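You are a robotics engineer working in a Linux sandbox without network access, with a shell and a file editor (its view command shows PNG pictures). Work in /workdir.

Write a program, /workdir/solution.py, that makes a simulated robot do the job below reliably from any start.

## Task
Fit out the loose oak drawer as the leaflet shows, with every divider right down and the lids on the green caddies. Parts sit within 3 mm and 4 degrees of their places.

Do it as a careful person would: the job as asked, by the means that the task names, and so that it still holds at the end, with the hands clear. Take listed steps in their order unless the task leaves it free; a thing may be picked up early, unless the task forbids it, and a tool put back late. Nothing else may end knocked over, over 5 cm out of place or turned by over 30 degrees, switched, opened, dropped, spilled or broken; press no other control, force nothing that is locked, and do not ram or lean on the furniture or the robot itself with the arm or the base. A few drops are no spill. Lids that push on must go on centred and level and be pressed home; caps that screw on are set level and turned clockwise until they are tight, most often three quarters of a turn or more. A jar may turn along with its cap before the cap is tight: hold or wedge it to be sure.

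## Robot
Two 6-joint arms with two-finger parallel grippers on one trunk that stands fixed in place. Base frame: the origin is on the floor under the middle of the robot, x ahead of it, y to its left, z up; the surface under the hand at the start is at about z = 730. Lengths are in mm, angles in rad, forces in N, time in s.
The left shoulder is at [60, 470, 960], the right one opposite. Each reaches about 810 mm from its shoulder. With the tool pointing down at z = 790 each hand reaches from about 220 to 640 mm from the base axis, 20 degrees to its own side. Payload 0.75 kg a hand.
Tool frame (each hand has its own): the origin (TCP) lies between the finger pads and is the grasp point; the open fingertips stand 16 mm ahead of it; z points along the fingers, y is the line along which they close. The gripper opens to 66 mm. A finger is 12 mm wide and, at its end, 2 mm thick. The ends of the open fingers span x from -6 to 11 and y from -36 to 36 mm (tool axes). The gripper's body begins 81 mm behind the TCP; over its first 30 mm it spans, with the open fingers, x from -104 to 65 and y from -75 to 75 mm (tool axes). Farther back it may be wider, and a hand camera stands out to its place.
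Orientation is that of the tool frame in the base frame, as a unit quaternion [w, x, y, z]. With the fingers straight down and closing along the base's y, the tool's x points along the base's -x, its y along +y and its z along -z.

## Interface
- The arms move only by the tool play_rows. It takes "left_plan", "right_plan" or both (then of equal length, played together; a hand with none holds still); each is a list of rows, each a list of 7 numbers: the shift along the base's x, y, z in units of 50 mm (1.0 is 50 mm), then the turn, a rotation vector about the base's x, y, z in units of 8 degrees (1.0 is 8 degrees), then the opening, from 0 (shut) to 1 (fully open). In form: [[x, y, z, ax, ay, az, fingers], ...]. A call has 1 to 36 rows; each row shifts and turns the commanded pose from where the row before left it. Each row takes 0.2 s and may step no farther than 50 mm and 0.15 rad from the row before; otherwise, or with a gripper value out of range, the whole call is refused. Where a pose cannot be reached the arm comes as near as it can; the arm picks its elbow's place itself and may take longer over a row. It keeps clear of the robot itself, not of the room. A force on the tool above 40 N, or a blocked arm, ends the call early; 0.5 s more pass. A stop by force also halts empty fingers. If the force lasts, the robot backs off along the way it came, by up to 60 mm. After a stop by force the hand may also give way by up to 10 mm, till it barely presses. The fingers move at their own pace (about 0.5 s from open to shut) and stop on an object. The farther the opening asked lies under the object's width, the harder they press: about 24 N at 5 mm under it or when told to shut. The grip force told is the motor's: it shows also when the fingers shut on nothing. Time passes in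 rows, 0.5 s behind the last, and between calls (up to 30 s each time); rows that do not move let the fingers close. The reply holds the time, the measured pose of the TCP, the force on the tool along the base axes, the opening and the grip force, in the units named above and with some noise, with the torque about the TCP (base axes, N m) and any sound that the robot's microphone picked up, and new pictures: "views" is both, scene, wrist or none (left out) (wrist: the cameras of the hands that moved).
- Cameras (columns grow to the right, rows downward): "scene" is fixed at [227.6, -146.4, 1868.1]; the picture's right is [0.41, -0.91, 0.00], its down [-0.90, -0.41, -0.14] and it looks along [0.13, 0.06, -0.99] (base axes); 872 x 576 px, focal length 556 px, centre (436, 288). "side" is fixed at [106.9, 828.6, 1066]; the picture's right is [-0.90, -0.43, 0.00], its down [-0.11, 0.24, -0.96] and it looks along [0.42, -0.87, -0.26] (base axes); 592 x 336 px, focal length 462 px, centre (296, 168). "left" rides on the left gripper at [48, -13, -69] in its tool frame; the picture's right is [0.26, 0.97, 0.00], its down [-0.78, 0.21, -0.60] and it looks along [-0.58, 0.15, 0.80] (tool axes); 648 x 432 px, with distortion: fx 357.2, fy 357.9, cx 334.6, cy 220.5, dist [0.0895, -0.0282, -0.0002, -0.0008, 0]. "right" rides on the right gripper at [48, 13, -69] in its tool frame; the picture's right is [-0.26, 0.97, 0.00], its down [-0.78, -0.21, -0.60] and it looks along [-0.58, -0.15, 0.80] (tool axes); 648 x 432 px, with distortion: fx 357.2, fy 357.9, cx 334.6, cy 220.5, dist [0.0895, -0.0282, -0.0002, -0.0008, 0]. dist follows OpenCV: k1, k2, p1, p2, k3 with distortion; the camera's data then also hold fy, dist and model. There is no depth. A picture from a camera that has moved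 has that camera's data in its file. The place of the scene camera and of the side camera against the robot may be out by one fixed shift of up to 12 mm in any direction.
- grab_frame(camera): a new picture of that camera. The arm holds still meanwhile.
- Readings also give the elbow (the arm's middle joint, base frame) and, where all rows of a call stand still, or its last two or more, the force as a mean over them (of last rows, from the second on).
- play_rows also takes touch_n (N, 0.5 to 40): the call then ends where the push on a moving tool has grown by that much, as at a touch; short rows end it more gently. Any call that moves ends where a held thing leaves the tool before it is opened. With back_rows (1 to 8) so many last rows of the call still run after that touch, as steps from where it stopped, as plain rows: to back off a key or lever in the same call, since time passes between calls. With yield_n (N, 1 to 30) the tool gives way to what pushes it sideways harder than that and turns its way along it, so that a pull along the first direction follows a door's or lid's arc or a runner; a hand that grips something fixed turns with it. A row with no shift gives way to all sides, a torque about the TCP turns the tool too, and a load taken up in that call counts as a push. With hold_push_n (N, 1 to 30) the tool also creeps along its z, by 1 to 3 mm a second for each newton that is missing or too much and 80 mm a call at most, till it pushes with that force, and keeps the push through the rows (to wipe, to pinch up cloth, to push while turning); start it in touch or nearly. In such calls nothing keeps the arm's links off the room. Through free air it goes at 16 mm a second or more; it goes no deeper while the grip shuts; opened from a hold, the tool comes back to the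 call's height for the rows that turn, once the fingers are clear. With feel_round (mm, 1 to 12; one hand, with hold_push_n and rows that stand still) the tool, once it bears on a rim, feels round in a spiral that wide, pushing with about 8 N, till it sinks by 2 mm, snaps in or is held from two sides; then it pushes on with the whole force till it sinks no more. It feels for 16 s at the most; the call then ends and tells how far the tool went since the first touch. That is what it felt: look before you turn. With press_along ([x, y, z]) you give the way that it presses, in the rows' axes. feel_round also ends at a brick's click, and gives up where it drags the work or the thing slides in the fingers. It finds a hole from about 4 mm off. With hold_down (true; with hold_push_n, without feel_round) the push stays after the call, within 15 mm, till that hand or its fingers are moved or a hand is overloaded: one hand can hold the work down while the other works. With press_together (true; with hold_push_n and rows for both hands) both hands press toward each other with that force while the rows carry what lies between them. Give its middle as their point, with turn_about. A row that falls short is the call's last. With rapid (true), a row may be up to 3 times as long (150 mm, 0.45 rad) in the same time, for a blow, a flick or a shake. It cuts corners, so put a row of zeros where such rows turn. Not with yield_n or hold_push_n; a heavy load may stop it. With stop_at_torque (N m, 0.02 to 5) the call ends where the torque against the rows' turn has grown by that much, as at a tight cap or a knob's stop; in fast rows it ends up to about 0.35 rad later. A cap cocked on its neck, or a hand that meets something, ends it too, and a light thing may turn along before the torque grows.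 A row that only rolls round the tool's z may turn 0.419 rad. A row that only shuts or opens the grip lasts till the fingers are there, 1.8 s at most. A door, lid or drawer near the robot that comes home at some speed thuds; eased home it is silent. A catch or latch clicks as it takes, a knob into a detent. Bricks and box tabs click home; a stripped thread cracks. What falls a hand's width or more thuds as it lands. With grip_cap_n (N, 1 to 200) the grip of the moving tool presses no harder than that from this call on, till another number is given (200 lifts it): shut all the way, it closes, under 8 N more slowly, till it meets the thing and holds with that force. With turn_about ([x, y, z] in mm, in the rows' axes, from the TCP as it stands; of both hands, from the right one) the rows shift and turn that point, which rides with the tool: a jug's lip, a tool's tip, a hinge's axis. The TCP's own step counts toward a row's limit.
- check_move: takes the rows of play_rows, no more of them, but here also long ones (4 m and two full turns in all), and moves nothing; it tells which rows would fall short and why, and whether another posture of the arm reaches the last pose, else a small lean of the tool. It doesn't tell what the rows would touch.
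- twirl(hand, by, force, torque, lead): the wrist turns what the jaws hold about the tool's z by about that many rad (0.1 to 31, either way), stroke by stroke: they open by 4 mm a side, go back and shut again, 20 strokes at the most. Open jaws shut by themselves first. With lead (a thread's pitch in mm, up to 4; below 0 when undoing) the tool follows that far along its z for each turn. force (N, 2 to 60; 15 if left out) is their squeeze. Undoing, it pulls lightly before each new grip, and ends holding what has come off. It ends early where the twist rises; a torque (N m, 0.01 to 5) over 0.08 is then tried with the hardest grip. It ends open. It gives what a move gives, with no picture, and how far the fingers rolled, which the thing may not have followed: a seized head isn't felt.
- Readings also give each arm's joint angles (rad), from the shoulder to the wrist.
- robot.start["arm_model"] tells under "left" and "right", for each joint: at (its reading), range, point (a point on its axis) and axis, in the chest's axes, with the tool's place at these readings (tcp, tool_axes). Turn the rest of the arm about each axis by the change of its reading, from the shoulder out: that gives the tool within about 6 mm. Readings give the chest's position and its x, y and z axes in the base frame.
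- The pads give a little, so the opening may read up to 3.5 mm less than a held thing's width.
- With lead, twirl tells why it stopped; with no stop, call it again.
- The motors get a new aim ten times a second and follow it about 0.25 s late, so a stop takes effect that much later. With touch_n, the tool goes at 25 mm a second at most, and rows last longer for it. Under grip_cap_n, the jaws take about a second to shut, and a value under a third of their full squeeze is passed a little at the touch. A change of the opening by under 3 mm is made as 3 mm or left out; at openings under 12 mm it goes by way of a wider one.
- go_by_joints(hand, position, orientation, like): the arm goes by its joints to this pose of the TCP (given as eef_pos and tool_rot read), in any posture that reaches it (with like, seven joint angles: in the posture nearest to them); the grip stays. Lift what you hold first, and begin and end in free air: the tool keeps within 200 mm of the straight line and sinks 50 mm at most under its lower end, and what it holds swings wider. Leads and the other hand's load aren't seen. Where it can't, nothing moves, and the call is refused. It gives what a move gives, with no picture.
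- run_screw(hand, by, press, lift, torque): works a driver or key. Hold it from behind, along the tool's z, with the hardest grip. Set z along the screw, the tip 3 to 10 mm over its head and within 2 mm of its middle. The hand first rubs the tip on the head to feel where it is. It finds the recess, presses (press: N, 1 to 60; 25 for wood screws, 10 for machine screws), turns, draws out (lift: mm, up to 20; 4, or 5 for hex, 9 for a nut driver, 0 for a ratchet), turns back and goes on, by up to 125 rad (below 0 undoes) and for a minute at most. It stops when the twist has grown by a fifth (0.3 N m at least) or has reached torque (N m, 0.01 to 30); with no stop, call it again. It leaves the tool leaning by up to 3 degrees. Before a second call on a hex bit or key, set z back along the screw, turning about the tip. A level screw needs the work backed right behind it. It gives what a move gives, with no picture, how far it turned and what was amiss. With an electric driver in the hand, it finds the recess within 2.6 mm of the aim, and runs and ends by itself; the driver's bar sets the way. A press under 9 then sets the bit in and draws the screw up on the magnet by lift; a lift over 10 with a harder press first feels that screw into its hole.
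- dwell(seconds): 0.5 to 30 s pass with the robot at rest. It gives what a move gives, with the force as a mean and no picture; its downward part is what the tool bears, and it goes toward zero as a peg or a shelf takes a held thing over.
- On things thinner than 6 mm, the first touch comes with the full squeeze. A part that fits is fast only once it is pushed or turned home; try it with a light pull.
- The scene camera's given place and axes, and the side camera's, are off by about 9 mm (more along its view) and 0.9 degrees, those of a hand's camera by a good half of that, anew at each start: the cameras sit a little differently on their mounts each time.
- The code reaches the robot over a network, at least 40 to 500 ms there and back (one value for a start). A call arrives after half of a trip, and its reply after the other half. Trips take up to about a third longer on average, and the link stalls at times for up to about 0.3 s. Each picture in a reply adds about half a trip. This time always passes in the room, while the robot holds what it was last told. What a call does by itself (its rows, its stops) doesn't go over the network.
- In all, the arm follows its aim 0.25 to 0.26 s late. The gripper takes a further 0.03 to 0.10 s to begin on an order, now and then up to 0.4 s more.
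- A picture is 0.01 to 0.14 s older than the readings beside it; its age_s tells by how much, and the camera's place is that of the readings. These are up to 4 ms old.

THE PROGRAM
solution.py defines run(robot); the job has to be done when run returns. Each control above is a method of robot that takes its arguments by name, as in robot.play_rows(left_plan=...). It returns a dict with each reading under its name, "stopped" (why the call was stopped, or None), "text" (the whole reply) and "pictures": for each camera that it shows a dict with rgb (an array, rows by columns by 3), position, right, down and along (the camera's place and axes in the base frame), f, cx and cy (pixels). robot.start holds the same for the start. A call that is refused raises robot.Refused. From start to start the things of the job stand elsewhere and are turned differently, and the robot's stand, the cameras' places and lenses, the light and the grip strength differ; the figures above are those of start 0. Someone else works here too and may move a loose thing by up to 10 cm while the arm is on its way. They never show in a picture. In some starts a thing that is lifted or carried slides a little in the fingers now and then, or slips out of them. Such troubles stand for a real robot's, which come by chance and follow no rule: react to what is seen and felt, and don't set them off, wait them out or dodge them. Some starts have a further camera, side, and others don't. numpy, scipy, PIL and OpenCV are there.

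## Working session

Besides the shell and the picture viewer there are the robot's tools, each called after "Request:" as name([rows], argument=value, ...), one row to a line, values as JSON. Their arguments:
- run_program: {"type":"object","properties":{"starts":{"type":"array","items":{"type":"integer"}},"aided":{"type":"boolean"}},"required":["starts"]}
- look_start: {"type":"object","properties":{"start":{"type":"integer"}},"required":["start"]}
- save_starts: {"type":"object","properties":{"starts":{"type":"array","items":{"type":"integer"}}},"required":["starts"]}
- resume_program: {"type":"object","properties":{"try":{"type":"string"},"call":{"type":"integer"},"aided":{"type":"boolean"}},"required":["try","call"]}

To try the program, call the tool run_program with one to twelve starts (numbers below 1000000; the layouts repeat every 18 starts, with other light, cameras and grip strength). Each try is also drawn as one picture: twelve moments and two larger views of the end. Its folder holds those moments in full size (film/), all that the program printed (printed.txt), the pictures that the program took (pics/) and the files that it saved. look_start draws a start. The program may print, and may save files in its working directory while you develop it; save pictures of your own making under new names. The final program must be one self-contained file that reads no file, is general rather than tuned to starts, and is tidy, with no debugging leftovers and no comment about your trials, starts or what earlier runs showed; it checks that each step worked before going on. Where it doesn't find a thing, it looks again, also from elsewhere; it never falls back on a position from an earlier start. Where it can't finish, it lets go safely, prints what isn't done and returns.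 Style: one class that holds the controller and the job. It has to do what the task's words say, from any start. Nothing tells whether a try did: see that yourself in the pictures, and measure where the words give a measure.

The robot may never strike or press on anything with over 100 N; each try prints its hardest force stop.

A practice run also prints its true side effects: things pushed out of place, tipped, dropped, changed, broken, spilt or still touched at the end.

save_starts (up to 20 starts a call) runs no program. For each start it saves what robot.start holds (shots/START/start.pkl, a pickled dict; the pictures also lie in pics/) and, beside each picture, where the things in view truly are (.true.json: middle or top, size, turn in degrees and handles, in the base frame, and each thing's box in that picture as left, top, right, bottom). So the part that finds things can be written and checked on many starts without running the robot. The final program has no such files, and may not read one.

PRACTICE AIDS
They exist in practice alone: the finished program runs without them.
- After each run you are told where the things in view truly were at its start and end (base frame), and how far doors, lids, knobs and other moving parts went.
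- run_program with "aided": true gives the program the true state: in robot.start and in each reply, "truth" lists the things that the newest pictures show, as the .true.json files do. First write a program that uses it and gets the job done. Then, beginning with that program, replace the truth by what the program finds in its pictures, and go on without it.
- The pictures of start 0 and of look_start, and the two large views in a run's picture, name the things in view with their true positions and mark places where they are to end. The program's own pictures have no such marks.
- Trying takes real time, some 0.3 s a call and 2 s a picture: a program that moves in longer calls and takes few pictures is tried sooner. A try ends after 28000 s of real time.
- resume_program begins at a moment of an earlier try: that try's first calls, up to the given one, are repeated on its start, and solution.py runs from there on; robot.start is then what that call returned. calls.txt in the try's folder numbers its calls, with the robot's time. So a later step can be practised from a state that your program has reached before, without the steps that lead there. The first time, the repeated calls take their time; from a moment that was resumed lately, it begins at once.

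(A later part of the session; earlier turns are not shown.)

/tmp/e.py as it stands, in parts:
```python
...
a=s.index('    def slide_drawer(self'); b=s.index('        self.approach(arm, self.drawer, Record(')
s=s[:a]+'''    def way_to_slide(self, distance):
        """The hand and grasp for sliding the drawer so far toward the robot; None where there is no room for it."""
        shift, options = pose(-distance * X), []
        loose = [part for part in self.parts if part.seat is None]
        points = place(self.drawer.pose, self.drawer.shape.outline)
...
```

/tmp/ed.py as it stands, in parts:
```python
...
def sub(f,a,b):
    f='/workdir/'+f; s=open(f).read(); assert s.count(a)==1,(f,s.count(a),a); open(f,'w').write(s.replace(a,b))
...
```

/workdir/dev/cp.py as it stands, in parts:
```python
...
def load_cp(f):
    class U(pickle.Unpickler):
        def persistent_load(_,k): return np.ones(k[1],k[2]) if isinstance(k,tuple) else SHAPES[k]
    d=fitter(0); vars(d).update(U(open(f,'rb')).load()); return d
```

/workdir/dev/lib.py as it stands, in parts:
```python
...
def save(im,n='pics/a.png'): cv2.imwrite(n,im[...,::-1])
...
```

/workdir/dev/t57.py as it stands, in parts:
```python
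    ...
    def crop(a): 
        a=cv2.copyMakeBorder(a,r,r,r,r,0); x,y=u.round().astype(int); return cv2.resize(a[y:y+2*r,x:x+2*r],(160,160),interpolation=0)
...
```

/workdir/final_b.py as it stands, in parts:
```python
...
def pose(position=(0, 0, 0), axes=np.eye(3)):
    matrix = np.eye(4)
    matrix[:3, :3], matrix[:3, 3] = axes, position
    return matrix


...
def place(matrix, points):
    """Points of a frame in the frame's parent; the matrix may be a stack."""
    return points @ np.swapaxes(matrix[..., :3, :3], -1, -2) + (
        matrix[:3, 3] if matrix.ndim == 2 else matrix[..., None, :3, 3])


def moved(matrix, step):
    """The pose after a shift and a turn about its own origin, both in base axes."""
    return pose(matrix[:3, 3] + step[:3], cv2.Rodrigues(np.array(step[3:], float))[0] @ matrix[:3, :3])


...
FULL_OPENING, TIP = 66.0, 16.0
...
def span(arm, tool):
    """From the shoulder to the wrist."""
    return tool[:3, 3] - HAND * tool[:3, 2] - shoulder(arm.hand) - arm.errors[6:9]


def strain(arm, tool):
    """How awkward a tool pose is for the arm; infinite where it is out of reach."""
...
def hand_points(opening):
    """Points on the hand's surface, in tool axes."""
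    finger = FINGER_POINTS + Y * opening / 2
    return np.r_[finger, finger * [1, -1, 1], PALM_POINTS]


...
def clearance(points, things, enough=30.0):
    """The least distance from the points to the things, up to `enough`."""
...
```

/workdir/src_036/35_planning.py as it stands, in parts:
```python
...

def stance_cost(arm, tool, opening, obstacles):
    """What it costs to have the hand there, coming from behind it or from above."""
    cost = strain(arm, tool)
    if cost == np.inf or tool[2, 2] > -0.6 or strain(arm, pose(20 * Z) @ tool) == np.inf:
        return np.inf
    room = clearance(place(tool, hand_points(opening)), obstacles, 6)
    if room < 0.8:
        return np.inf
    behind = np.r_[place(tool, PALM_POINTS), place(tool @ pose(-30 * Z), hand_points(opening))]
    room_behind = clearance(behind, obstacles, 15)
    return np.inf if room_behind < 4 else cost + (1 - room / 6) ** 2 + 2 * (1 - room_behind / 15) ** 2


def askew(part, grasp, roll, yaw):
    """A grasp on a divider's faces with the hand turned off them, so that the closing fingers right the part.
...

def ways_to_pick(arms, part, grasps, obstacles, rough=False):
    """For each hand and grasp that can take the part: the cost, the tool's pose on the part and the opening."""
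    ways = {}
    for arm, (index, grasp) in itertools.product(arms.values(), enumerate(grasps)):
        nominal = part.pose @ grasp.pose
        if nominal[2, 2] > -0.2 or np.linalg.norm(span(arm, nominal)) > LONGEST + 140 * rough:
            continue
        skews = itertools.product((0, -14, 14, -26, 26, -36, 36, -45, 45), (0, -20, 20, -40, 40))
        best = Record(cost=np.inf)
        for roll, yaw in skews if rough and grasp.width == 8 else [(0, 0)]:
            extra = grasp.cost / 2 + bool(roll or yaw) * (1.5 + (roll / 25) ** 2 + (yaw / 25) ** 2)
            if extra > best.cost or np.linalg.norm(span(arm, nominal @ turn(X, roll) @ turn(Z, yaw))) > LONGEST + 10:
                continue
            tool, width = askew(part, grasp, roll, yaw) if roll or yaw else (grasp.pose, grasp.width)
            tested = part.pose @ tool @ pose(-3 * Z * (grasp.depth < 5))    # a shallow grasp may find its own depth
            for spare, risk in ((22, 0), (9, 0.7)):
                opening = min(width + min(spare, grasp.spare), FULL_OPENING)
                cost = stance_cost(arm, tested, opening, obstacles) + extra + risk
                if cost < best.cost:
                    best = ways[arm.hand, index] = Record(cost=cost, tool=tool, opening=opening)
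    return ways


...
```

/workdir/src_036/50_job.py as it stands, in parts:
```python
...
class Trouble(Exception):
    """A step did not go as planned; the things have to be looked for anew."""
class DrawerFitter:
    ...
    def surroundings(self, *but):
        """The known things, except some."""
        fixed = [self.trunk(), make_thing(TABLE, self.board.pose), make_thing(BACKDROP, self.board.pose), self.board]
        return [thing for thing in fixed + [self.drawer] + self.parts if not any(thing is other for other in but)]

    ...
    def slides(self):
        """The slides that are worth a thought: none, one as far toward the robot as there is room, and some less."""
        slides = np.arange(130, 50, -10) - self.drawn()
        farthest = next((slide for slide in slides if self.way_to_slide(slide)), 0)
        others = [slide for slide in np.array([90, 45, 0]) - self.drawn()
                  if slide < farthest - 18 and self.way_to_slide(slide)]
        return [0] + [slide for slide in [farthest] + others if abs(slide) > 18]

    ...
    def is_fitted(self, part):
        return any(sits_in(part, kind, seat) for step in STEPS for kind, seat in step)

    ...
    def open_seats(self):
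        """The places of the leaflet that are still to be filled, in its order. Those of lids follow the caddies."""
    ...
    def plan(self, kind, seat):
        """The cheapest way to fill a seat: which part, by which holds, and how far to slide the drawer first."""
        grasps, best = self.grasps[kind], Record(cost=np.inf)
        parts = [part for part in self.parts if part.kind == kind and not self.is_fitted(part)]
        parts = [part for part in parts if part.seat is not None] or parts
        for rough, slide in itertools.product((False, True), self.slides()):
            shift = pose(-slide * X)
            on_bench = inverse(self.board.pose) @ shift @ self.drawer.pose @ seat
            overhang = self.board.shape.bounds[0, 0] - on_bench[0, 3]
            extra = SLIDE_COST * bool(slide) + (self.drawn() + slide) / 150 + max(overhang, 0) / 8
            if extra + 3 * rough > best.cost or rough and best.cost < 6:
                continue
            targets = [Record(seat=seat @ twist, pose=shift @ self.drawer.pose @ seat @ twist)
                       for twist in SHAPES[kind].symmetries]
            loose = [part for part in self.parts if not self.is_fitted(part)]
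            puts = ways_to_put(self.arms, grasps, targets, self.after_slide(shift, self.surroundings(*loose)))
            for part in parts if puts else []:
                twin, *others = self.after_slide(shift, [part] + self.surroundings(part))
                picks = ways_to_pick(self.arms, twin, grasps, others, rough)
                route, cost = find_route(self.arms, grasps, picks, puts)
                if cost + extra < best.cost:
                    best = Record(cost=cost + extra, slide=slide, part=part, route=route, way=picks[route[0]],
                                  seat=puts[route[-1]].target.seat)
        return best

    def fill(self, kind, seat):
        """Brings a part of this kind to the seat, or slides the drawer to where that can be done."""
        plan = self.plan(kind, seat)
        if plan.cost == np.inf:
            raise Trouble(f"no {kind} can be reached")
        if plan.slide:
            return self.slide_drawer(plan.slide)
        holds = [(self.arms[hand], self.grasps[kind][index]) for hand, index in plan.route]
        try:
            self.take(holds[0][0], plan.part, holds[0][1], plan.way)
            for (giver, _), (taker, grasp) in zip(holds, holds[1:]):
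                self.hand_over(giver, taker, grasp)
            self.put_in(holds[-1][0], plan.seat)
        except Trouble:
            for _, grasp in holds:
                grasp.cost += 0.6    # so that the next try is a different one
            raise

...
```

```bash
cd /workdir && cat dev/t64.py dev/t66.py dev/t67.py; cat dev/ed.py; cat dev/wrap.py; ls runs/036*; cat src/10_geometry.py
```

```text
exec(open('dev/dry.py').read().split("if __name__")[0])
def state(x,y,yaw):
    d=fitter(4); d.drawer.pose=pose([x,y,BOARD_TOP])@turn(Z,yaw)
    for kind,seat in [s for st in STEPS for s in st][:5]:
        c=[p for p in d.parts if p.kind==kind and p.seat is None]; min(c,key=lambda p:p.pose[0,3]).seat=seat
    d.carry_fitted(); return d
if sys.argv[0].endswith('t64.py'):
  for a in ((388,-58,-4),(388,-52,-2)):
    d=state(*a); kind,seat=d.open_seats()[0]
    print(a,'slides',d.slides(),'back',[bool(d.way_to_slide(s)) for s in (-132,-87,-42,-20)])
    p=d.plan(kind,seat); print(' plan',p.cost,getattr(p,'slide',None))
    part=[q for q in d.parts if q.kind==kind and q.seat is None][0]
    for dx in (0,5,10,15,20):
        tw=make_thing(part.shape,pose([dx,0,0])@part.pose); w=ways_to_pick(d.arms,tw,d.grasps[kind],d.surroundings(part),True)
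        print('  dx',dx,len(w),min([x.cost for x in w.values()]+[np.inf]))
# margins of the picks: cheapest pick cost under errors of the shoulder's place and of the part's place
exec(open('dev/dry.py').read().split("if __name__")[0])
for s in map(int,sys.argv[1:]):
    d=fitter(s)
    for part in d.parts:
        def cost(sh,dp):
            for a in d.arms.values(): a.errors[6:9]=sh
            tw=make_thing(part.shape,pose(dp)@part.pose); others=d.surroundings(part)
            for rough in (False,True):
                w=ways_to_pick(d.arms,tw,d.grasps[part.kind],others,rough)
                if w and (rough or min(x.cost for x in w.values())<4): return min(x.cost for x in w.values()),len(w)
            return np.inf,0
        c=cost([-12,0,5],[0,0,0])
        if c[0]>5: print(s,part.kind,part.pose[:3,3].round(),' '.join('%s%s %.1f/%d'%(sh,dp,*cost(sh,dp)) for sh,dp in (([0,0,0],[0,0,0]),([-6,0,0],[0,0,0]),([0,0,0],[2,0,0]),([0,0,0],[-2,0,0]),([0,0,0],[0,0,-1.5]))).replace(', ',','),'| far %.1f/%d'%c,flush=True)
exec(open('dev/cp.py').read())
import glob
for f in sys.argv[1:]:
    d=load_cp(glob.glob(f)[-1]); part=max([p for p in d.parts if p.kind=='short divider' and p.seat is None],key=lambda p:p.pose[0,3])
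    d.parts=[p for p in d.parts if p.kind!='short divider' or p is part]
    arm=d.arms['right']; print(f,'part on board',place(inverse(d.board.pose),part.pose[:3,3]),'y axis',part.pose[:3,1],'z',part.pose[:3,2],'from shoulder',part.pose[:3,3]-shoulder('right')-arm.errors[6:9],'J',arm.errors[:6]*1e3)
    obs=d.surroundings(part); out=[]
    for i,g in enumerate(d.grasps[part.kind]):
        nominal=part.pose@g.pose
        if nominal[2,2]>-0.2: continue
        for roll,yaw in itertools.product((0,-14,14,-26,26,-36,36,-45,45),(0,-20,20,-40,40)) if g.width==8 else [(0,0)]:
            if np.linalg.norm(span(arm,nominal@turn(X,roll)@turn(Z,yaw)))>LONGEST+20: continue
            tool,w=askew(part,g,roll,yaw) if roll or yaw else (g.pose,g.width); T=part.pose@tool; L=np.linalg.norm(span(arm,T))
            if T[2,2]>-0.5 or L>LONGEST+10: continue
            op=min(w+min(9,g.spare),66); P=place(T,hand_points(op)); rooms=[clearance(P,[o],6) for o in obs]
            rb=clearance(np.r_[place(T,PALM_POINTS),place(T@pose(-30*Z),hand_points(op))],obs,15)
            back=next((b for b in (0,1,2,3,4,6,8) if clearance(place(T@pose(-b*Z),hand_points(op)),obs,6)>0.8),99)
            if rb>2 and back<99: out.append((max(L-LONGEST,0)*1.5+back,'g%d w%.0f d%.0f r%d y%d L%.0f down%.2f room %.1f %s back %d rb %.0f op %.0f'%(i,g.width,g.depth,roll,yaw,L,-T[2,2],min(rooms),obs[int(np.argmin(rooms))].kind[:8],back,rb,op)))
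    out.sort(); print(len(out),[sum(o[0]<=k for o in out) for k in (0,1,2,3,4,6,8)]); print('\n'.join('  '+o[1] for o in out[::2][:9]))
import re
def sub(f,a,b):
    f='/workdir/'+f; s=open(f).read(); assert s.count(a)==1,(f,s.count(a),a); open(f,'w').write(s.replace(a,b))
def method(name,new,f='src/50_job.py',ind='    '):
    """replace a method (or top level function with ind='') by new text"""
    f='/workdir/'+f; s=open(f).read()
    m=re.search(r'^%sdef %s\(.*?(?=^%s(def |# ---|class )|^[A-Za-z#]|\Z)'%(ind,name,ind),s,re.S|re.M); assert m,name
    tail=re.search(r'\n*$',m[0])[0]
    open(f,'w').write(s[:m.start()]+(new.strip('\n')+tail if new else '')+s[m.end():])


# ======================= development wrapper (not part of the final program)
import pickle as _pk, time as _tm, traceback as _tb, zlib as _zl, base64 as _b64
np.set_printoptions(linewidth=220, suppress=True, precision=1)
NAMES={'lane divider':'lane divider','one-slot divider':'one-slot divider','long walnut divider':'long divider','short walnut divider':'short divider','painted caddy':'green caddy','walnut caddy':'walnut caddy','caddy lid':'lid','loose oak drawer':'drawer','drawer kit board':'board'}
def from_truth(T):
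    out=[]
    for x in T:
        if x['name'] not in NAMES: continue
        k=NAMES[x['name']]; P=pose(x['centre'])@turn(Z,x['yaw'])
        if k=='drawer': P=P@turn(Z,180)@pose([0,-23.5,-50])
        if k=='board': P=P@turn(Z,90)@pose([0,0,-2])
        if k=='lid': P=P@pose([0,0,-7.5])
        if x['tilt']>80: P=P@turn(X,90)
        t=make_thing(SHAPES[k],P); t.tilt=x['tilt']; t.seat=None; out.append(t)
    return out
def draw(view,things,world,scale=1.5,label=''):
    im=view.rgb.copy(); im[~view.free]=im[~view.free]//2+[40,0,40]
    im=cv2.resize(im,None,fx=scale,fy=scale,interpolation=cv2.INTER_CUBIC)
    for t in things:
        s=edge_samples(view,t,world,5)
        for u in (project(view,place(t.pose,s.points))+.5)*scale-.5: cv2.circle(im,tuple((u*16).round().astype(int)),12,(0,0,255),-1,cv2.LINE_AA,4)
    cv2.putText(im,label,(4,14),0,.5,(255,255,0))
    return im
def six(v): return np.r_[v[:3],np.degrees(v[3:])].round(1)
class Spy:
    def __init__(s,robot): s.robot=robot; s.start=robot.start; s.Refused=robot.Refused; s.calls=[]; s.n=0
    def __getattr__(s,name):
        def f(**kw):
            r=getattr(s.robot,name)(**kw); s.n+=1
            q=dict(r)
            if q.get('pictures'): q['pictures']={c:{**p,'rgb':cv2.imencode('.png',np.asarray(p['rgb']))[1]} for c,p in q['pictures'].items()}
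            s.calls.append((name,kw,q)); return r
        return f
class Dev(DrawerFitter):
    shots=0; quiet=False
    def note(s,*a):
        print('[%d t%.0f]'%(s.robot.n,s.reply['time']),*a,file=s.out,flush=True)
    def use_truth(s):
        T=from_truth(s.robot.start['truth'])
        s.board=[t for t in T if t.kind=='board'][0]; s.drawer=[t for t in T if t.kind=='drawer'][0]
        s.parts=[t for t in T if t.kind in s.grasps]; s.home=s.drawer.pose
        for p in s.parts: p.sure=True
    def look(s,arms,doubts=(),**kw):
        doubts=list(doubts); old=[t.pose for t,_ in doubts]; d0=s.drawer.pose
        views=super().look(arms,doubts,**kw)
        for v in views:
            s.shots+=1
            s.note(' look#%d'%s.shots,v.arm.hand,'agree %.2f/%d'%(v.agree,v.seen),'cam',six(offset(v.pose,v.expected)),'drawer %.2f/%d'%(s.drawer.agree,s.drawer.seen),six(offset(s.drawer.pose,d0))[[0,1,5]])
            cv2.imwrite('v%03d.jpg'%s.shots,draw(v,[s.board,s.drawer]+[t for t,_ in doubts],s.surroundings(),1.5,str(s.shots))[...,::-1])
        for (t,_),o in zip(doubts,old): s.note('   ',t.kind,'%.2f/%d'%(t.agree,t.seen),'moved',six(offset(t.pose,o)),'sd',six(np.sqrt(np.diag(t.covariance))*10)/10)
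        return views
    def take_bearings(s,arm):
        V=super().take_bearings(arm); s.note('BEARINGS',arm.hand,' '.join('%.2f'%v.agree for v in V)); return V
    def true_misfit(s,kind,seat):
        T=from_truth(s.reply.get('truth') or []); dr=[t for t in T if t.kind=='drawer']; c=[t for t in T if t.kind==kind]
        if not dr or not c: return 'no truth'
        t=min(c,key=lambda t:np.linalg.norm(t.pose[:3,3]-(dr[0].pose@seat)[:3,3])); o=six(offset(inverse(dr[0].pose)@t.pose,seat)); n=len(t.shape.symmetries)
        return 'TRUE %s yaw %.1f tilt %.1f'%(o[:3],(o[5]+180/n)%(360/n)-180/n,t.tilt)
    def put_in(s,arm,seat,*a):
        s._seat=seat; p=arm.held; s.note('PUT',p.kind,arm.hand); r=super().put_in(arm,seat,*a)
        seat=s._seat; s.note('DONE',p.kind,'est',six(offset(p.seat,seat)) if p.seat is not None else None,s.true_misfit(p.kind,seat)); s._seat=None; return r
    def measure_held(s,arm,*a,**k):
        r=super().measure_held(arm,*a,**k)
        if getattr(s,'_seat',None) is not None: s.note('    est',six(offset(inverse(s.drawer.pose)@arm.held.pose,s._seat)),s.true_misfit(arm.held.kind,s._seat),'grip',six(offset(arm.grip,inverse(arm.grasp.pose))))
        return r
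    def sink(s,arm,seat,*a,**k):
        s.note('  sink',np.round(a,1),'from',six(offset(inverse(s.drawer.pose)@arm.held.pose,seat))); r=super().sink(arm,seat,*a,**k)
        s.note('  sunk to',six(offset(inverse(s.drawer.pose)@arm.held.pose,seat)),'cmd err',six(offset(s.tool(arm),tool_at(arm,arm.goal)))); return r
    def centre_lid(s,arm,seat):
        s._seat=pose([97.5*np.sign(seat[0,3]),CELL_ROW,seat[2,3]],seat[:3,:3]); s.note('  CENTRE from',s.misfit(arm.held,s._seat).mean(0)); r=super().centre_lid(arm,seat)
        s.note('  CENTRED',s.misfit(arm.held,r).mean(0)); return r
    def confirm(s,part,views):
        r=super().confirm(part,views)
        if not r: s.note('  UNCONFIRMED',part.kind,'%.2f/%d'%(part.agree,part.seen),s.is_fitted(part),'P%.1f'%presence([make_evidence(v,s.surroundings(part)) for v in views],part)[1])
        return r
    def learn_lag(s,arm,course,travelled):
        s.lags.append((s.robot.n,arm.hand,course,travelled,arm.aim-arm.joints,arm.joints)); super().learn_lag(arm,course,travelled)
    lags=[]
    def plan(s,kind,seat,*a):
        t=_tm.process_time(); p=super().plan(kind,seat,*a)
        s.note('PLAN',kind,seat[:2,3],'cost %.1f'%p.cost,*(('slide %.0f'%p.slide,p.route,p.part.pose[:3,3],'lean %.0f'%np.degrees(np.arccos(-(p.part.pose@p.way.tool)[2,2]))) if p.cost<np.inf else ()),'cpu %.1f'%(_tm.process_time()-t)); return p
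    def note_hold(s,arm,part,grasp,meant):
        s.note('  pinch miss',six(offset(inverse(part.pose@meant)@s.tool(arm),np.eye(4))),s.width(arm)); super().note_hold(arm,part,grasp,meant)
    def check_hold(s,arm):
        if abs(s.width(arm)+1.5-arm.grasp.width)>2: s.note('  hold',arm.hand,s.width(arm))
        super().check_hold(arm)
    def recognise(s,views):
        t=_tm.process_time(); old=[p for p in s.parts if p.sure]; super().recognise(views); T=from_truth(s.reply.get('truth') or [])
        s.note('RECOGNISE',len(views),'cpu %.0f'%(_tm.process_time()-t),' | '.join('%s%s %.0f,%.0f,%.0f t%.0f %.2f/%d%s'%(p.kind[:5],'' if p.sure else '?',*p.pose[:3,3],np.degrees(np.arccos(np.clip(p.pose[2,2],-1,1))),p.agree,p.seen,' m%.1f'%p.margin if p.margin<np.inf else '') for p in s.parts if not any(p is o for o in old) and (len(views)>1 or old)),dict(s.missing()))
        if len(views)==1: s.shots+=1; cv2.imwrite('v%03d.jpg'%s.shots,draw(views[0],[s.drawer]+s.parts,s.surroundings(),1.5,str(s.shots))[...,::-1])
    def attempt(s,*acts):
        def wrap(a):
            def f():
                try: a()
                except (Trouble,s.robot.Refused) as e: s.note('TROUBLE',e,'@',' '.join(x.name for x in _tb.extract_tb(e.__traceback__)[1:] if x.name not in('drive','play'))); s.troubles+=1; raise
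            return f
        if s.troubles>=s.MAXT: raise RuntimeError('too many troubles')
        return super().attempt(*map(wrap,acts))
    troubles=0; MAXT=6
    def fill(s,kind,seat):
        s.checkpoint('s%d'%(13-len(s.open_seats()))); return super().fill(kind,seat)
    def put_down(s,arm): s.note('PUTDOWN',arm.held.kind); super().put_down(arm)
    def slide_drawer(s,d): super().slide_drawer(d); s.note('SLID',round(d),'drawn %.0f yaw %.1f'%(s.drawn(),heading(s.drawer.pose)))
    def checkpoint(s,name):
        st={k:v for k,v in vars(s).items() if k in('arms','scene','board','drawer','parts','home','shots')}
        class P(_pk.Pickler):
            def persistent_id(_,o):
                for k,v in SHAPES.items():
                    if o is v: return k
                if isinstance(o,np.ndarray) and o.size>50000: return ('big',o.shape,o.dtype.str)
        with open('cp_%s_%d.pkl'%(name,s.robot.n),'wb') as f: P(f).dump(st)
    def restore(s,blob):
        import io
        class U(_pk.Unpickler):
            def persistent_load(_,k): return np.ones(k[1],k[2]) if isinstance(k,tuple) else SHAPES[k]
        st=U(io.BytesIO(_zl.decompress(_b64.b64decode(blob)))).load(); s.robot.n=CALL0
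        vars(s).update(st); s.sense(s.robot.start)
def run(robot):
    spy=Spy(robot); t0=_tm.time()
    if STATE:
        class Fake:
            pass
        spy.start=dict(robot.start); spy.start['pictures']={h:dict(right=X,down=Y,along=Z,position=0*Z,rgb=np.zeros((4,4,3),np.uint8),f=1,cx=1,cy=1) for h in SIDE}
    d=Dev(spy); d.out=open('out.txt','w')
    if STATE: d.restore(STATE)
    try: main(d)
    except Exception:
        print(_tb.format_exc()[-120:]); d.note(_tb.format_exc())
    finally:
        d.note('end, real %.0f s, cpu %.0f s, MB %d'%(_tm.time()-t0,_tm.process_time(),__import__('resource').getrusage(0).ru_maxrss/1e3)); _pk.dump((dict(robot.start),spy.calls),open('calls.pkl','wb')); _pk.dump(d.lags,open('lags.pkl','wb'))
runs/036_start76:
calls.txt
film
film.png
pics
printed.txt
solution.py

runs/036_start77:
calls.txt
film
film.png
pics
printed.txt
solution.py

runs/036_start78:
calls.txt
film
film.png
pics
printed.txt
solution.py

runs/036_start79:
calls.txt
film
film.png
pics
printed.txt
solution.py
import heapq
import itertools
from collections import Counter
from functools import partial
from types import SimpleNamespace as Record

import cv2
import numpy as np
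from scipy.linalg import block_diag
from scipy.spatial.transform import Rotation

# ---------------------------------------------------------------- poses (4 x 4 matrices, mm)

X, Y, Z = np.eye(3)


def pose(position=(0, 0, 0), axes=np.eye(3)):
    matrix = np.eye(4)
    matrix[:3, :3], matrix[:3, 3] = axes, position
    return matrix


def turn(axis, degrees):
    """The pose that turns about an axis through the origin."""
    return pose(axes=cv2.Rodrigues(np.asarray(axis, float) * np.radians(degrees))[0])


def inverse(matrix):
    return pose(-matrix[:3, 3] @ matrix[:3, :3], matrix[:3, :3].T)


def place(matrix, points):
    """Points of a frame in the frame's parent; the matrix may be a stack."""
    return points @ np.swapaxes(matrix[..., :3, :3], -1, -2) + (
        matrix[:3, 3] if matrix.ndim == 2 else matrix[..., None, :3, 3])


def moved(matrix, step):
    """The pose after a shift and a turn about its own origin, both in base axes."""
    return pose(matrix[:3, 3] + step[:3], cv2.Rodrigues(np.array(step[3:], float))[0] @ matrix[:3, :3])


def all_moved(matrix, steps):
    poses = np.tile(matrix, (len(steps), 1, 1))
    poses[:, :3, 3] += steps[:, :3]
    poses[:, :3, :3] = Rotation.from_rotvec(steps[:, 3:]).as_matrix() @ matrix[:3, :3]
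    return poses


def offset(matrix, origin):
    """The step that `moved` needs to get from origin to matrix."""
    spin = Rotation.from_matrix(matrix[:3, :3] @ origin[:3, :3].T).as_rotvec()
    return np.r_[matrix[:3, 3] - origin[:3, 3], spin]


def unit(vectors):
    return vectors / np.maximum(np.linalg.norm(vectors, axis=-1, keepdims=True), 1e-9)


def spread(mm, degrees):
    """The covariance of a pose with these standard deviations of its shifts and turns."""
    return np.diag(np.r_[np.broadcast_to(mm, 3), np.radians(np.broadcast_to(degrees, 3))] ** 2)


def resting(mm, degrees):
    """The covariance of a pose that can only slide and turn on a level surface."""
    return spread((mm, mm, 0.05), (0.02, 0.02, degrees))


def heading(matrix):
    return np.degrees(np.arctan2(matrix[1, 0], matrix[0, 0]))


def carried(covariance, frame, point):
    """A covariance given in a frame's own axes, as it shows at a point in base axes."""
    transfer = np.kron(np.eye(2), frame[:3, :3])
    transfer[:3, 3:] = np.cross(frame[:3, :3].T, point - frame[:3, 3]).T
    return transfer @ covariance @ transfer.T


def block(xs, ys, zs):
    return np.array(list(itertools.product(xs, ys, zs)), float)
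```

```bash
cd /workdir && ls runs/036_start76/film runs/036_start76/pics | tail -60; cat dev/pp.py; cat dev/cp.py; sed -n 1,40p dev/dry.py; ls shots/4 shots/4/pics
```

```text
454_right.json
454_right.png
456_left.json
456_left.png
456_right.json
456_right.png
458_left.json
458_left.png
458_right.json
458_right.png
463_left.json
463_left.png
463_right.json
463_right.png
467_scene.json
467_scene.png
468_scene.json
468_scene.png
469_scene.json
469_scene.png
470_scene.json
470_scene.png
471_scene.json
471_scene.png
472_scene.json
472_scene.png
473_scene.json
473_scene.png
474_scene.json
474_scene.png
475_scene.json
475_scene.png
476_scene.json
476_scene.png
477_scene.json
477_scene.png
478_scene.json
478_scene.png
479_scene.json
479_scene.png
480_scene.json
480_scene.png
481_scene.json
481_scene.png
482_scene.json
482_scene.png
483_scene.json
483_scene.png
484_scene.json
484_scene.png
485_scene.json
485_scene.png
486_scene.json
486_scene.png
487_scene.json
487_scene.png
488_scene.json
488_scene.png
489_scene.json
489_scene.png
# usage: pp.py RUN name..  -> pics/a.png (montage of the run's own pictures)
import sys
from PIL import Image, ImageDraw
run,names=sys.argv[1],sys.argv[2:]
c=3 if len(names)>4 else 2; w,h=(432,288) if c==3 else (648,432)
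W=Image.new('RGB',(c*w,h*((len(names)+c-1)//c)))
for k,n in enumerate(names):
    im=Image.open('/workdir/runs/%s/pics/%s.png'%(run,n)).convert('RGB').resize((w,h),Image.LANCZOS); ImageDraw.Draw(im).text((4,4),n,fill=(255,255,0)); W.paste(im,((k%c)*w,(k//c)*h))
W.save('/workdir/pics/a.png')
exec(open('dev/dry.py').read().split("if __name__")[0])
def load_cp(f):
    class U(pickle.Unpickler):
        def persistent_load(_,k): return np.ones(k[1],k[2]) if isinstance(k,tuple) else SHAPES[k]
    d=fitter(0); vars(d).update(U(open(f,'rb')).load()); return d
# planner dry run on true layouts
exec(open('dev/lib.py').read())
import time
def fitter(s):
    st=pickle.load(open(f'shots/{s}/start.pkl','rb')); d=DrawerFitter(Record(start=st)); T=truth(s)
    d.board=[t for t in T if t.kind=='board'][0]; d.drawer=[t for t in T if t.kind=='drawer'][0]; d.home=d.drawer.pose
    d.parts=[t for t in T if t.kind in KIT]
    for p in d.parts:
        if p.tilt>50: p.pose=p.pose@turn(X,p.tilt)
    return d
if __name__=='__main__' and sys.argv[0].endswith('dry.py'):
  for s in map(int,sys.argv[1:]):
    d=fitter(s); line=[]; t0=time.time()
    for _ in range(30):
        if not d.open_seats(): break
        kind,seat=d.open_seats()[0]; p=d.plan(kind,seat)
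        if p.cost==np.inf:
            line.append(kind[:2]+' NONE'); q=[q for q in d.parts if q.kind==kind and q.seat is None][0]; q.seat=seat
        elif p.slide: line.append('<%d>'%p.slide); d.drawer.pose=pose(-p.slide*X)@d.drawer.pose
        else:
            p.part.seat=p.seat; g=d.grasps[kind][p.route[0][1]]; sk=np.degrees(np.linalg.norm(offset(p.way.tool,g.pose)[3:]))
            if p.cost>2.5: line.append('%s %s %.1f%s'%(kind[:2],''.join(h[0] for h,_ in p.route),p.cost,'*%.0f'%sk if sk>1 else ''))
        d.carry_fitted()
    print(s,' | '.join(line),'%.0fs'%(time.time()-t0),flush=True)
shots/4:
pics
start.pkl

shots/4/pics:
000_left.json
000_left.png
000_left.true.json
000_right.json
000_right.png
000_right.true.json
000_scene.json
000_scene.png
000_scene.true.json
000_side.json
000_side.png
000_side.true.json
```

```bash
cd /workdir && python3 -c "
from PIL import Image
im=Image.open('runs/036_start76/pics/489_scene.png').convert('RGB'); print(im.size)
im.save('pics/a.png')
im.crop((430,0,730,200)).resize((900,600),Image.LANCZOS).save('pics/b.png')"; ls runs/036_start76/pics | grep png | head -50 | tr '\n' ' '
```

```text
(872, 576)
000_left.png 000_right.png 000_scene.png 000_side.png 004_scene.png 007_left.png 009_left.png 012_left.png 015_left.png 019_right.png 022_right.png 025_right.png 027_right.png 030_right.png 033_right.png 038_left.png 040_right.png 044_right.png 047_right.png 050_left.png 065_left.png 065_right.png 083_left.png 083_right.png 086_left.png 086_right.png 092_left.png 092_right.png 094_left.png 094_right.png 097_left.png 097_right.png 099_left.png 099_right.png 104_left.png 104_right.png 108_right.png 123_right.png 127_left.png 141_left.png 141_right.png 144_left.png 144_right.png 150_left.png 150_right.png 153_left.png 153_right.png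 158_left.png 158_right.png 170_scene.png 
```

View /workdir/pics/a.png

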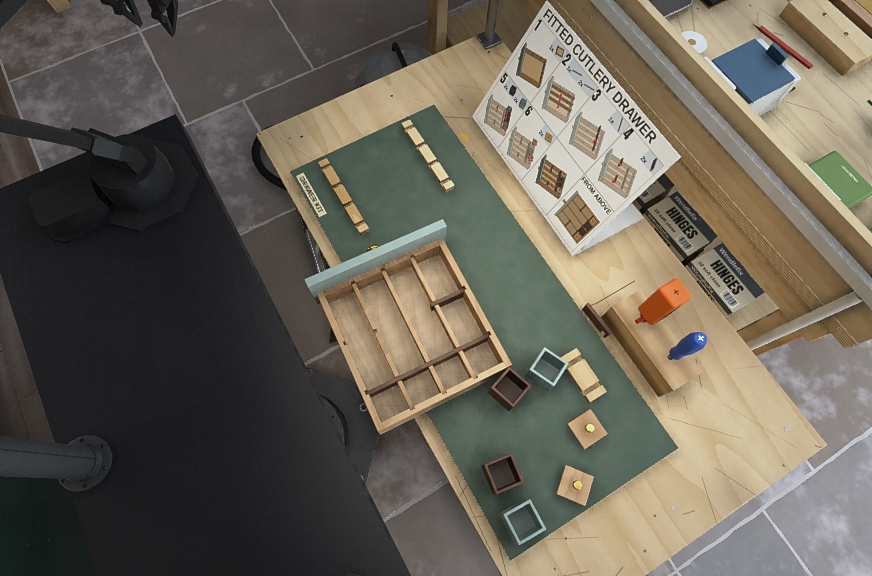

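```bash
cd /workdir && export OMP_NUM_THREADS=1 && timeout 500 python3 dev/t67.py 'runs/029_start40/cp_s6_3*' 'runs/025_start22/cp_s6_2*' 'runs/028_start49/cp_s6_2[79]*' 2>&1 | cut -c1-230; grep -n -A14 "PLAN short" runs/029_start40/out.txt | grep -v look | cut -c1-200 | tail -40
```

```text
runs/029_start40/cp_s6_3* part on board [ 202.18 -178.19    6.69] y axis [1.   0.04 0.  ] z [-0.  0.  1.] from shoulder [ 675.57  245.26 -214.66] J [ -9.56   0.82  -1.24  -6.2  -23.57 -19.73]
45 [np.int64(4), np.int64(5), np.int64(6), np.int64(6), np.int64(7), np.int64(9), np.int64(22)]
  g620 w8 d8 r36 y-40 L573 down0.74 room 1.3 board back 0 rb 10 op 33
  g638 w8 d8 r36 y-40 L575 down0.74 room 1.1 board back 0 rb 3 op 33
  g617 w8 d8 r-36 y-40 L581 down0.79 room 0.3 leaflet  back 1 rb 8 op 37
  g685 w8 d8 r-45 y20 L588 down0.70 room 0.0 leaflet  back 3 rb 4 op 33
  g689 w8 d8 r-45 y20 L577 down0.69 room 0.0 leaflet  back 6 rb 2 op 34
  g670 w8 d8 r36 y-20 L592 down0.79 room 2.1 leaflet  back 0 rb 2 op 27
  g671 w8 d8 r-36 y20 L593 down0.79 room 1.3 leaflet  back 0 rb 3 op 31
  g419 w8 d12 r-36 y-40 L584 down0.79 room 0.0 leaflet  back 8 rb 9 op 40
  g616 w8 d8 r36 y40 L585 down0.79 room 0.0 leaflet  back 8 rb 9 op 40
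runs/025_start22/cp_s6_2* part on board [ 202.37 -177.72    6.07] y axis [ 1.    0.05 -0.02] z [ 0.02 -0.    1.  ] from shoulder [ 674.13  249.53 -214.49] J [ -3.66   0.68  -1.73  -6.5  -23.76 -25.11]
43 [np.int64(3), np.int64(6), np.int64(8), np.int64(9), np.int64(10), np.int64(16), np.int64(22)]
  g620 w8 d8 r36 y0 L579 down0.75 room 0.9 leaflet  back 0 rb 2 op 26
  g638 w8 d8 r36 y-40 L579 down0.75 room 0.9 board back 0 rb 5 op 33
  g621 w8 d8 r-36 y-40 L578 down0.75 room 0.3 leaflet  back 1 rb 10 op 34
  g635 w8 d8 r-36 y-40 L588 down0.80 room 0.0 leaflet  back 2 rb 3 op 37
  g617 w8 d8 r-36 y-40 L585 down0.80 room 0.0 leaflet  back 3 rb 10 op 37
  g653 w8 d8 r-36 y-20 L592 down0.80 room 2.0 leaflet  back 0 rb 3 op 27
  g422 w8 d12 r36 y0 L581 down0.75 room 0.0 leaflet  back 6 rb 3 op 29
  g688 w8 d8 r45 y20 L581 down0.70 room 0.0 leaflet  back 6 rb 5 op 34
  g685 w8 d8 r-45 y20 L590 down0.72 room 0.0 leaflet  back 4 rb 6 op 33
runs/028_start49/cp_s6_2[79]* part on board [ 205.57 -212.83    4.82] y axis [-0.82 -0.04  0.57] z [ 0.57 -0.01  0.82] from shoulder [ 622.29  171.24 -216.73] J [  3.59  -4.09   3.77   5.   -15.9  -52.3 ]
0 [0, 0, 0, 0, 0, 0, 0]

245:[279 t806] PLAN short divider [92.5 30. ] cost 7.2 slide 0 (('right', 165), ('left', 72), ('right', 175)) [ 634.4 -310.8  758.9] lean 12 cpu 9.6
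247-[281 t826]     short divider 0.84/75 moved [ 0.2  0.1 -0.3  0.1 -0.  -0. ] sd [0.5 0.2 0.7 0.3 0.3 0.2]
248-[287 t833]   pinch miss [-1.1 -1.2  1.   0.4 -0.2  0.4] 7.3
251-[292 t858]     short divider 0.78/49 moved [-0.2  0.6 -0.5  2.  -0.1  0.1] sd [0.5 0.7 0.4 0.5 0.4 0.4]
252-[302 t876]   pinch miss [-3.9 -0.3 -0.6  0.3 -0.2  0.1] 7.3
255-[310 t903]     short divider 0.99/32 moved [ 0.3  1.1  0.7 -0.  -0.1  0.1] sd [0.5 0.6 0.4 0.3 0.3 0.3]
256-[318 t920]   pinch miss [ 2.   0.1 -0.  -0.1  0.1  0.2] 7.0
257-[321 t924] PUT short divider right
--
324:[368 t1026] PLAN short divider [-92.5  30. ] cost 18.2 slide -119 (('right', 620), ('left', 0), ('right', 115)) [ 732.4 -204.6  745.7] lean 42 cpu 5.1
327-[384 t1069]     drawer 0.83/279 moved [0.1 6.6 0.  0.  0.  3.2] sd [0.5 0.9 0.1 0.  0.  0.1]
328-[384 t1069] SLID -119 drawn -4 yaw 2.0
329:[384 t1069] PLAN short divider [-92.5  30. ] cost 15.8 slide 0 (('right', 620), ('left', 0), ('right', 115)) [ 732.4 -204.6  745.7] lean 42 cpu 5.1
331-[386 t1082]     short divider 0.94/39 moved [-0.1 -0.4 -0.3  0.1  0.   0.1] sd [0.4 0.9 0.6 0.3 0.3 0.3]
332-[392 t1089]   pinch miss [-0.6 -2.3  0.2  0.4 -0.1  1.3] 8.8
335-[396 t1107]     short divider 0.93/82 moved [ 0.1  1.5  8.6  3.8 -0.1 -0.2] sd [0.5 0.6 0.4 0.4 0.4 0.4]
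336-[404 t1124]   pinch miss [-0.1  0.7  0.4  0.6  0.2 -0.2] 7.0
339-[411 t1147]     short divider 0.81/89 moved [ 0.1  0.   2.5  0.2 -0.  -0.2] sd [0.4 0.5 0.5 0.5 0.3 0.3]
340-[421 t1165]   pinch miss [-2.1  0.5  1.1  0.1  0.   0.1] 7.0
341-[424 t1170] PUT short divider right
```

```bash
cd /workdir && cat > /tmp/e1.py <<'EOF'
exec(open('/workdir/dev/ed.py').read())
P='src/35_planning.py'; J='src/50_job.py'
sub(P,'''def stance_cost(arm, tool, opening, obstacles):
    """What it costs to have the hand there, coming from behind it or from above."""
    cost = strain(arm, tool)
    if cost == np.inf or tool[2, 2] > -0.6 or strain(arm, pose(20 * Z) @ tool) == np.inf:
        return np.inf
''','''def stance_cost(arm, tool, opening, obstacles, brush=0.0):
    """What it costs to have the hand there, coming from behind it or from above.
    On the last `brush` mm of its way it may brush against the obstacles."""
    cost = strain(arm, tool)
    if cost == np.inf or tool[2, 2] > -0.6 or strain(arm, pose(20 * Z) @ tool) == np.inf:
        return np.inf
    tool = tool @ pose(-brush * Z)
''')
sub(P,'''def ways_to_pick(arms, part, grasps, obstacles, rough=False):
    """For each hand and grasp that can take the part: the cost, the tool's pose on the part and the opening."""
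''','''def ways_to_pick(arms, part, grasps, obstacles, rough, brush):
    """For each hand and grasp that can take the part: the cost, the tool's pose on the part and the opening.
    The `rough` ways include those with the hand askew."""
''')
sub(P,'''            tested = part.pose @ tool @ pose(-3 * Z * (grasp.depth < 5))    # a shallow grasp may find its own depth
            for spare, risk in ((22, 0), (9, 0.7)):
                opening = min(width + min(spare, grasp.spare), FULL_OPENING)
                cost = stance_cost(arm, tested, opening, obstacles) + extra + risk
''','''            leeway = brush + 3 * (grasp.depth < 5)    # a shallow grasp may find its own depth
            for spare, risk in ((22, 0), (9, 0.7)):
                opening = min(width + min(spare, grasp.spare), FULL_OPENING)
                cost = stance_cost(arm, part.pose @ tool, opening, obstacles, leeway) + extra + risk
''')
sub(J,'''        for rough, slide in itertools.product((False, True), self.slides()):
''','''        for (rough, brush), slide in itertools.product(((False, 0), (True, 0), (True, 3), (True, 6)), self.slides()):
''')
sub(J,'''max(overhang, 0) / 8
''','''max(overhang, 0) / 8 + 2 * brush
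''')
sub(J,'''ways_to_pick(self.arms, twin, grasps, others, rough)''','''ways_to_pick(self.arms, twin, grasps, others, rough, brush)''')
sub(J,'''        if plan.cost == np.inf:
            raise Trouble(f"no {kind} can be reached")
''','''        if plan.cost == np.inf:
            for part in self.parts:
                part.sure &= part.kind != kind or self.is_fitted(part)
            raise Trouble(f"no {kind} can be reached")
''')
EOF
python3 /tmp/e1.py && cat dev/lib.py | head -20; cat > dev/t68.py <<'EOF'
# Monte Carlo: plan for the last short divider under perturbed estimates
exec(open('dev/cp.py').read())
import glob
rng=np.random.default_rng(int(sys.argv[2]))
for k in range(int(sys.argv[3])):
    d=load_cp(glob.glob(sys.argv[1])[-1])
    loose=[p for p in d.parts if p.kind=='short divider' and p.seat is None]
    part=max(loose,key=lambda p:p.pose[0,3])
    if k:
        part.pose=moved(part.pose,rng.normal(size=6)*np.r_[1.2,1.5,0.8,np.radians([1,1.5,1.5])])
        d.arms['right'].errors[6:9]+=rng.normal(size=3)*4
    obs=d.surroundings(part); n=[len(ways_to_pick(d.arms,part,d.grasps[part.kind],obs,True,b)) for b in (0,3,6)]
    t=time.time(); kind,seat=d.open_seats()[0]; p=d.plan(kind,seat)
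    s=''
    if p.cost<np.inf:
        T=p.part.pose@p.way.tool; g=d.grasps[kind][p.route[0][1]]; a=d.arms[p.route[0][0]]
        s='slide %.0f %s d%.0f w%.0f op %.0f L %.0f back %d'%(p.slide,p.route,g.depth,g.width,p.way.opening,np.linalg.norm(span(a,T)),next(b for b in range(30) if clearance(place(T@pose(-b*Z),hand_points(p.way.opening)),obs[:4],6)>0.8))
    print(k,len(loose),n,'cost %.1f'%p.cost,s,'%.0fs'%(time.time()-t),flush=True)
EOF
export OMP_NUM_THREADS=1; (timeout 550 python3 dev/t68.py 'runs/029_start40/cp_s6_368*' 1 10 > /tmp/a.txt 2>&1 &) ; ls runs/025_start22/cp_s6* runs/029_start40/cp_s6* runs/028_start49/cp_s[56]*; timeout 550 python3 dev/t68.py 'runs/025_start22/cp_s6_2*' 2 10; cat /tmp/a.txt
```

```text
import os; os.environ["OMP_NUM_THREADS"]=os.environ["OPENBLAS_NUM_THREADS"]="1"
import glob,pickle,json,sys
for f in sorted(glob.glob('/workdir/src/*.py')): exec(compile(open(f).read(),f,'exec'))
np.set_printoptions(linewidth=200,suppress=True,precision=2)
def pics(run,tag=None):
    out=[]
    for e in pickle.load(open(f'runs/{run}/log.pkl','rb')):
        if (tag is None or e['tag']==tag) and e['rep'].get('pictures'):
            for c,p in e['rep']['pictures'].items(): out.append((c,p,e))
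    return out
def save(im,n='pics/a.png'): cv2.imwrite(n,im[...,::-1])
def tile(ims,cols):
    h=max(i.shape[0] for i in ims);w=max(i.shape[1] for i in ims)
    W=np.zeros((h*((len(ims)+cols-1)//cols),w*cols,3),np.uint8)
    for k,i in enumerate(ims): W[k//cols*h:k//cols*h+i.shape[0],k%cols*w:k%cols*w+i.shape[1]]=i
    return W
def draw(view,things,world,scale=1.5,label=''):
    im=view.rgb.copy(); im[~view.free]=im[~view.free]//2+[40,0,40]
    im=cv2.resize(im,None,fx=scale,fy=scale,interpolation=cv2.INTER_CUBIC)
    for t in things:
runs/025_start22/cp_s6_298.pkl
runs/025_start22/cp_s6_313.pkl
runs/028_start49/cp_s5_246.pkl
runs/028_start49/cp_s6_277.pkl
runs/028_start49/cp_s6_292.pkl
runs/028_start49/cp_s6_302.pkl
runs/029_start40/cp_s6_368.pkl
runs/029_start40/cp_s6_384.pkl
0 1 [1, 3, 3] cost 19.2 slide -121 (('right', 638), ('left', 0), ('right', 115)) d8 w8 op 33 L 579 back 0 12s
1 1 [0, 0, 4] cost 31.6 slide -76 (('right', 617), ('left', 0), ('right', 110)) d8 w8 op 39 L 572 back 4 12s
2 1 [1, 6, 6] cost 18.4 slide -121 (('right', 620), ('left', 0), ('right', 115)) d8 w8 op 33 L 573 back 0 13s
3 1 [0, 0, 0] cost inf  12s
4 1 [0, 7, 7] cost 23.9 slide -31 (('right', 634),) d8 w8 op 37 L 582 back 3 16s
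5 1 [0, 0, 0] cost inf  12s
6 1 [0, 0, 4] cost 31.9 slide -76 (('right', 617), ('left', 0), ('right', 110)) d8 w8 op 39 L 575 back 5 9s
7 1 [1, 4, 5] cost 18.2 slide -121 (('right', 620), ('left', 0), ('right', 115)) d8 w8 op 33 L 572 back 0 14s
8 1 [3, 6, 6] cost 18.8 slide -121 (('right', 621), ('left', 0), ('right', 115)) d8 w8 op 34 L 570 back 0 15s
9 1 [2, 6, 7] cost 18.3 slide -121 (('right', 620), ('left', 0), ('right', 115)) d8 w8 op 33 L 574 back 0 14s
0 1 [3, 5, 5] cost 18.2 slide -119 (('right', 620), ('left', 0), ('right', 115)) d8 w8 op 33 L 573 back 0 12s
1 1 [0, 1, 1] cost 24.3 slide -119 (('right', 620), ('left', 0), ('right', 115)) d8 w8 op 33 L 580 back 2 13s
2 1 [2, 4, 4] cost 18.1 slide -119 (('right', 620), ('left', 0), ('right', 115)) d8 w8 op 33 L 569 back 0 13s
3 1 [0, 0, 0] cost inf  9s
4 1 [0, 4, 8] cost 24.2 slide -119 (('right', 617), ('left', 0), ('right', 115)) d8 w8 op 37 L 566 back 2 18s
5 1 [0, 4, 7] cost 24.0 slide -119 (('right', 621), ('left', 0), ('right', 115)) d8 w8 op 34 L 568 back 1 15s
6 1 [0, 1, 1] cost 24.1 slide -119 (('right', 620), ('left', 0), ('right', 115)) d8 w8 op 33 L 579 back 1 13s
7 1 [3, 5, 5] cost 18.5 slide -119 (('right', 620), ('left', 0), ('right', 115)) d8 w8 op 33 L 567 back 0 15s
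8 1 [0, 5, 9] cost 24.0 slide -119 (('right', 621), ('left', 0), ('right', 115)) d8 w8 op 34 L 571 back 1 15s
```

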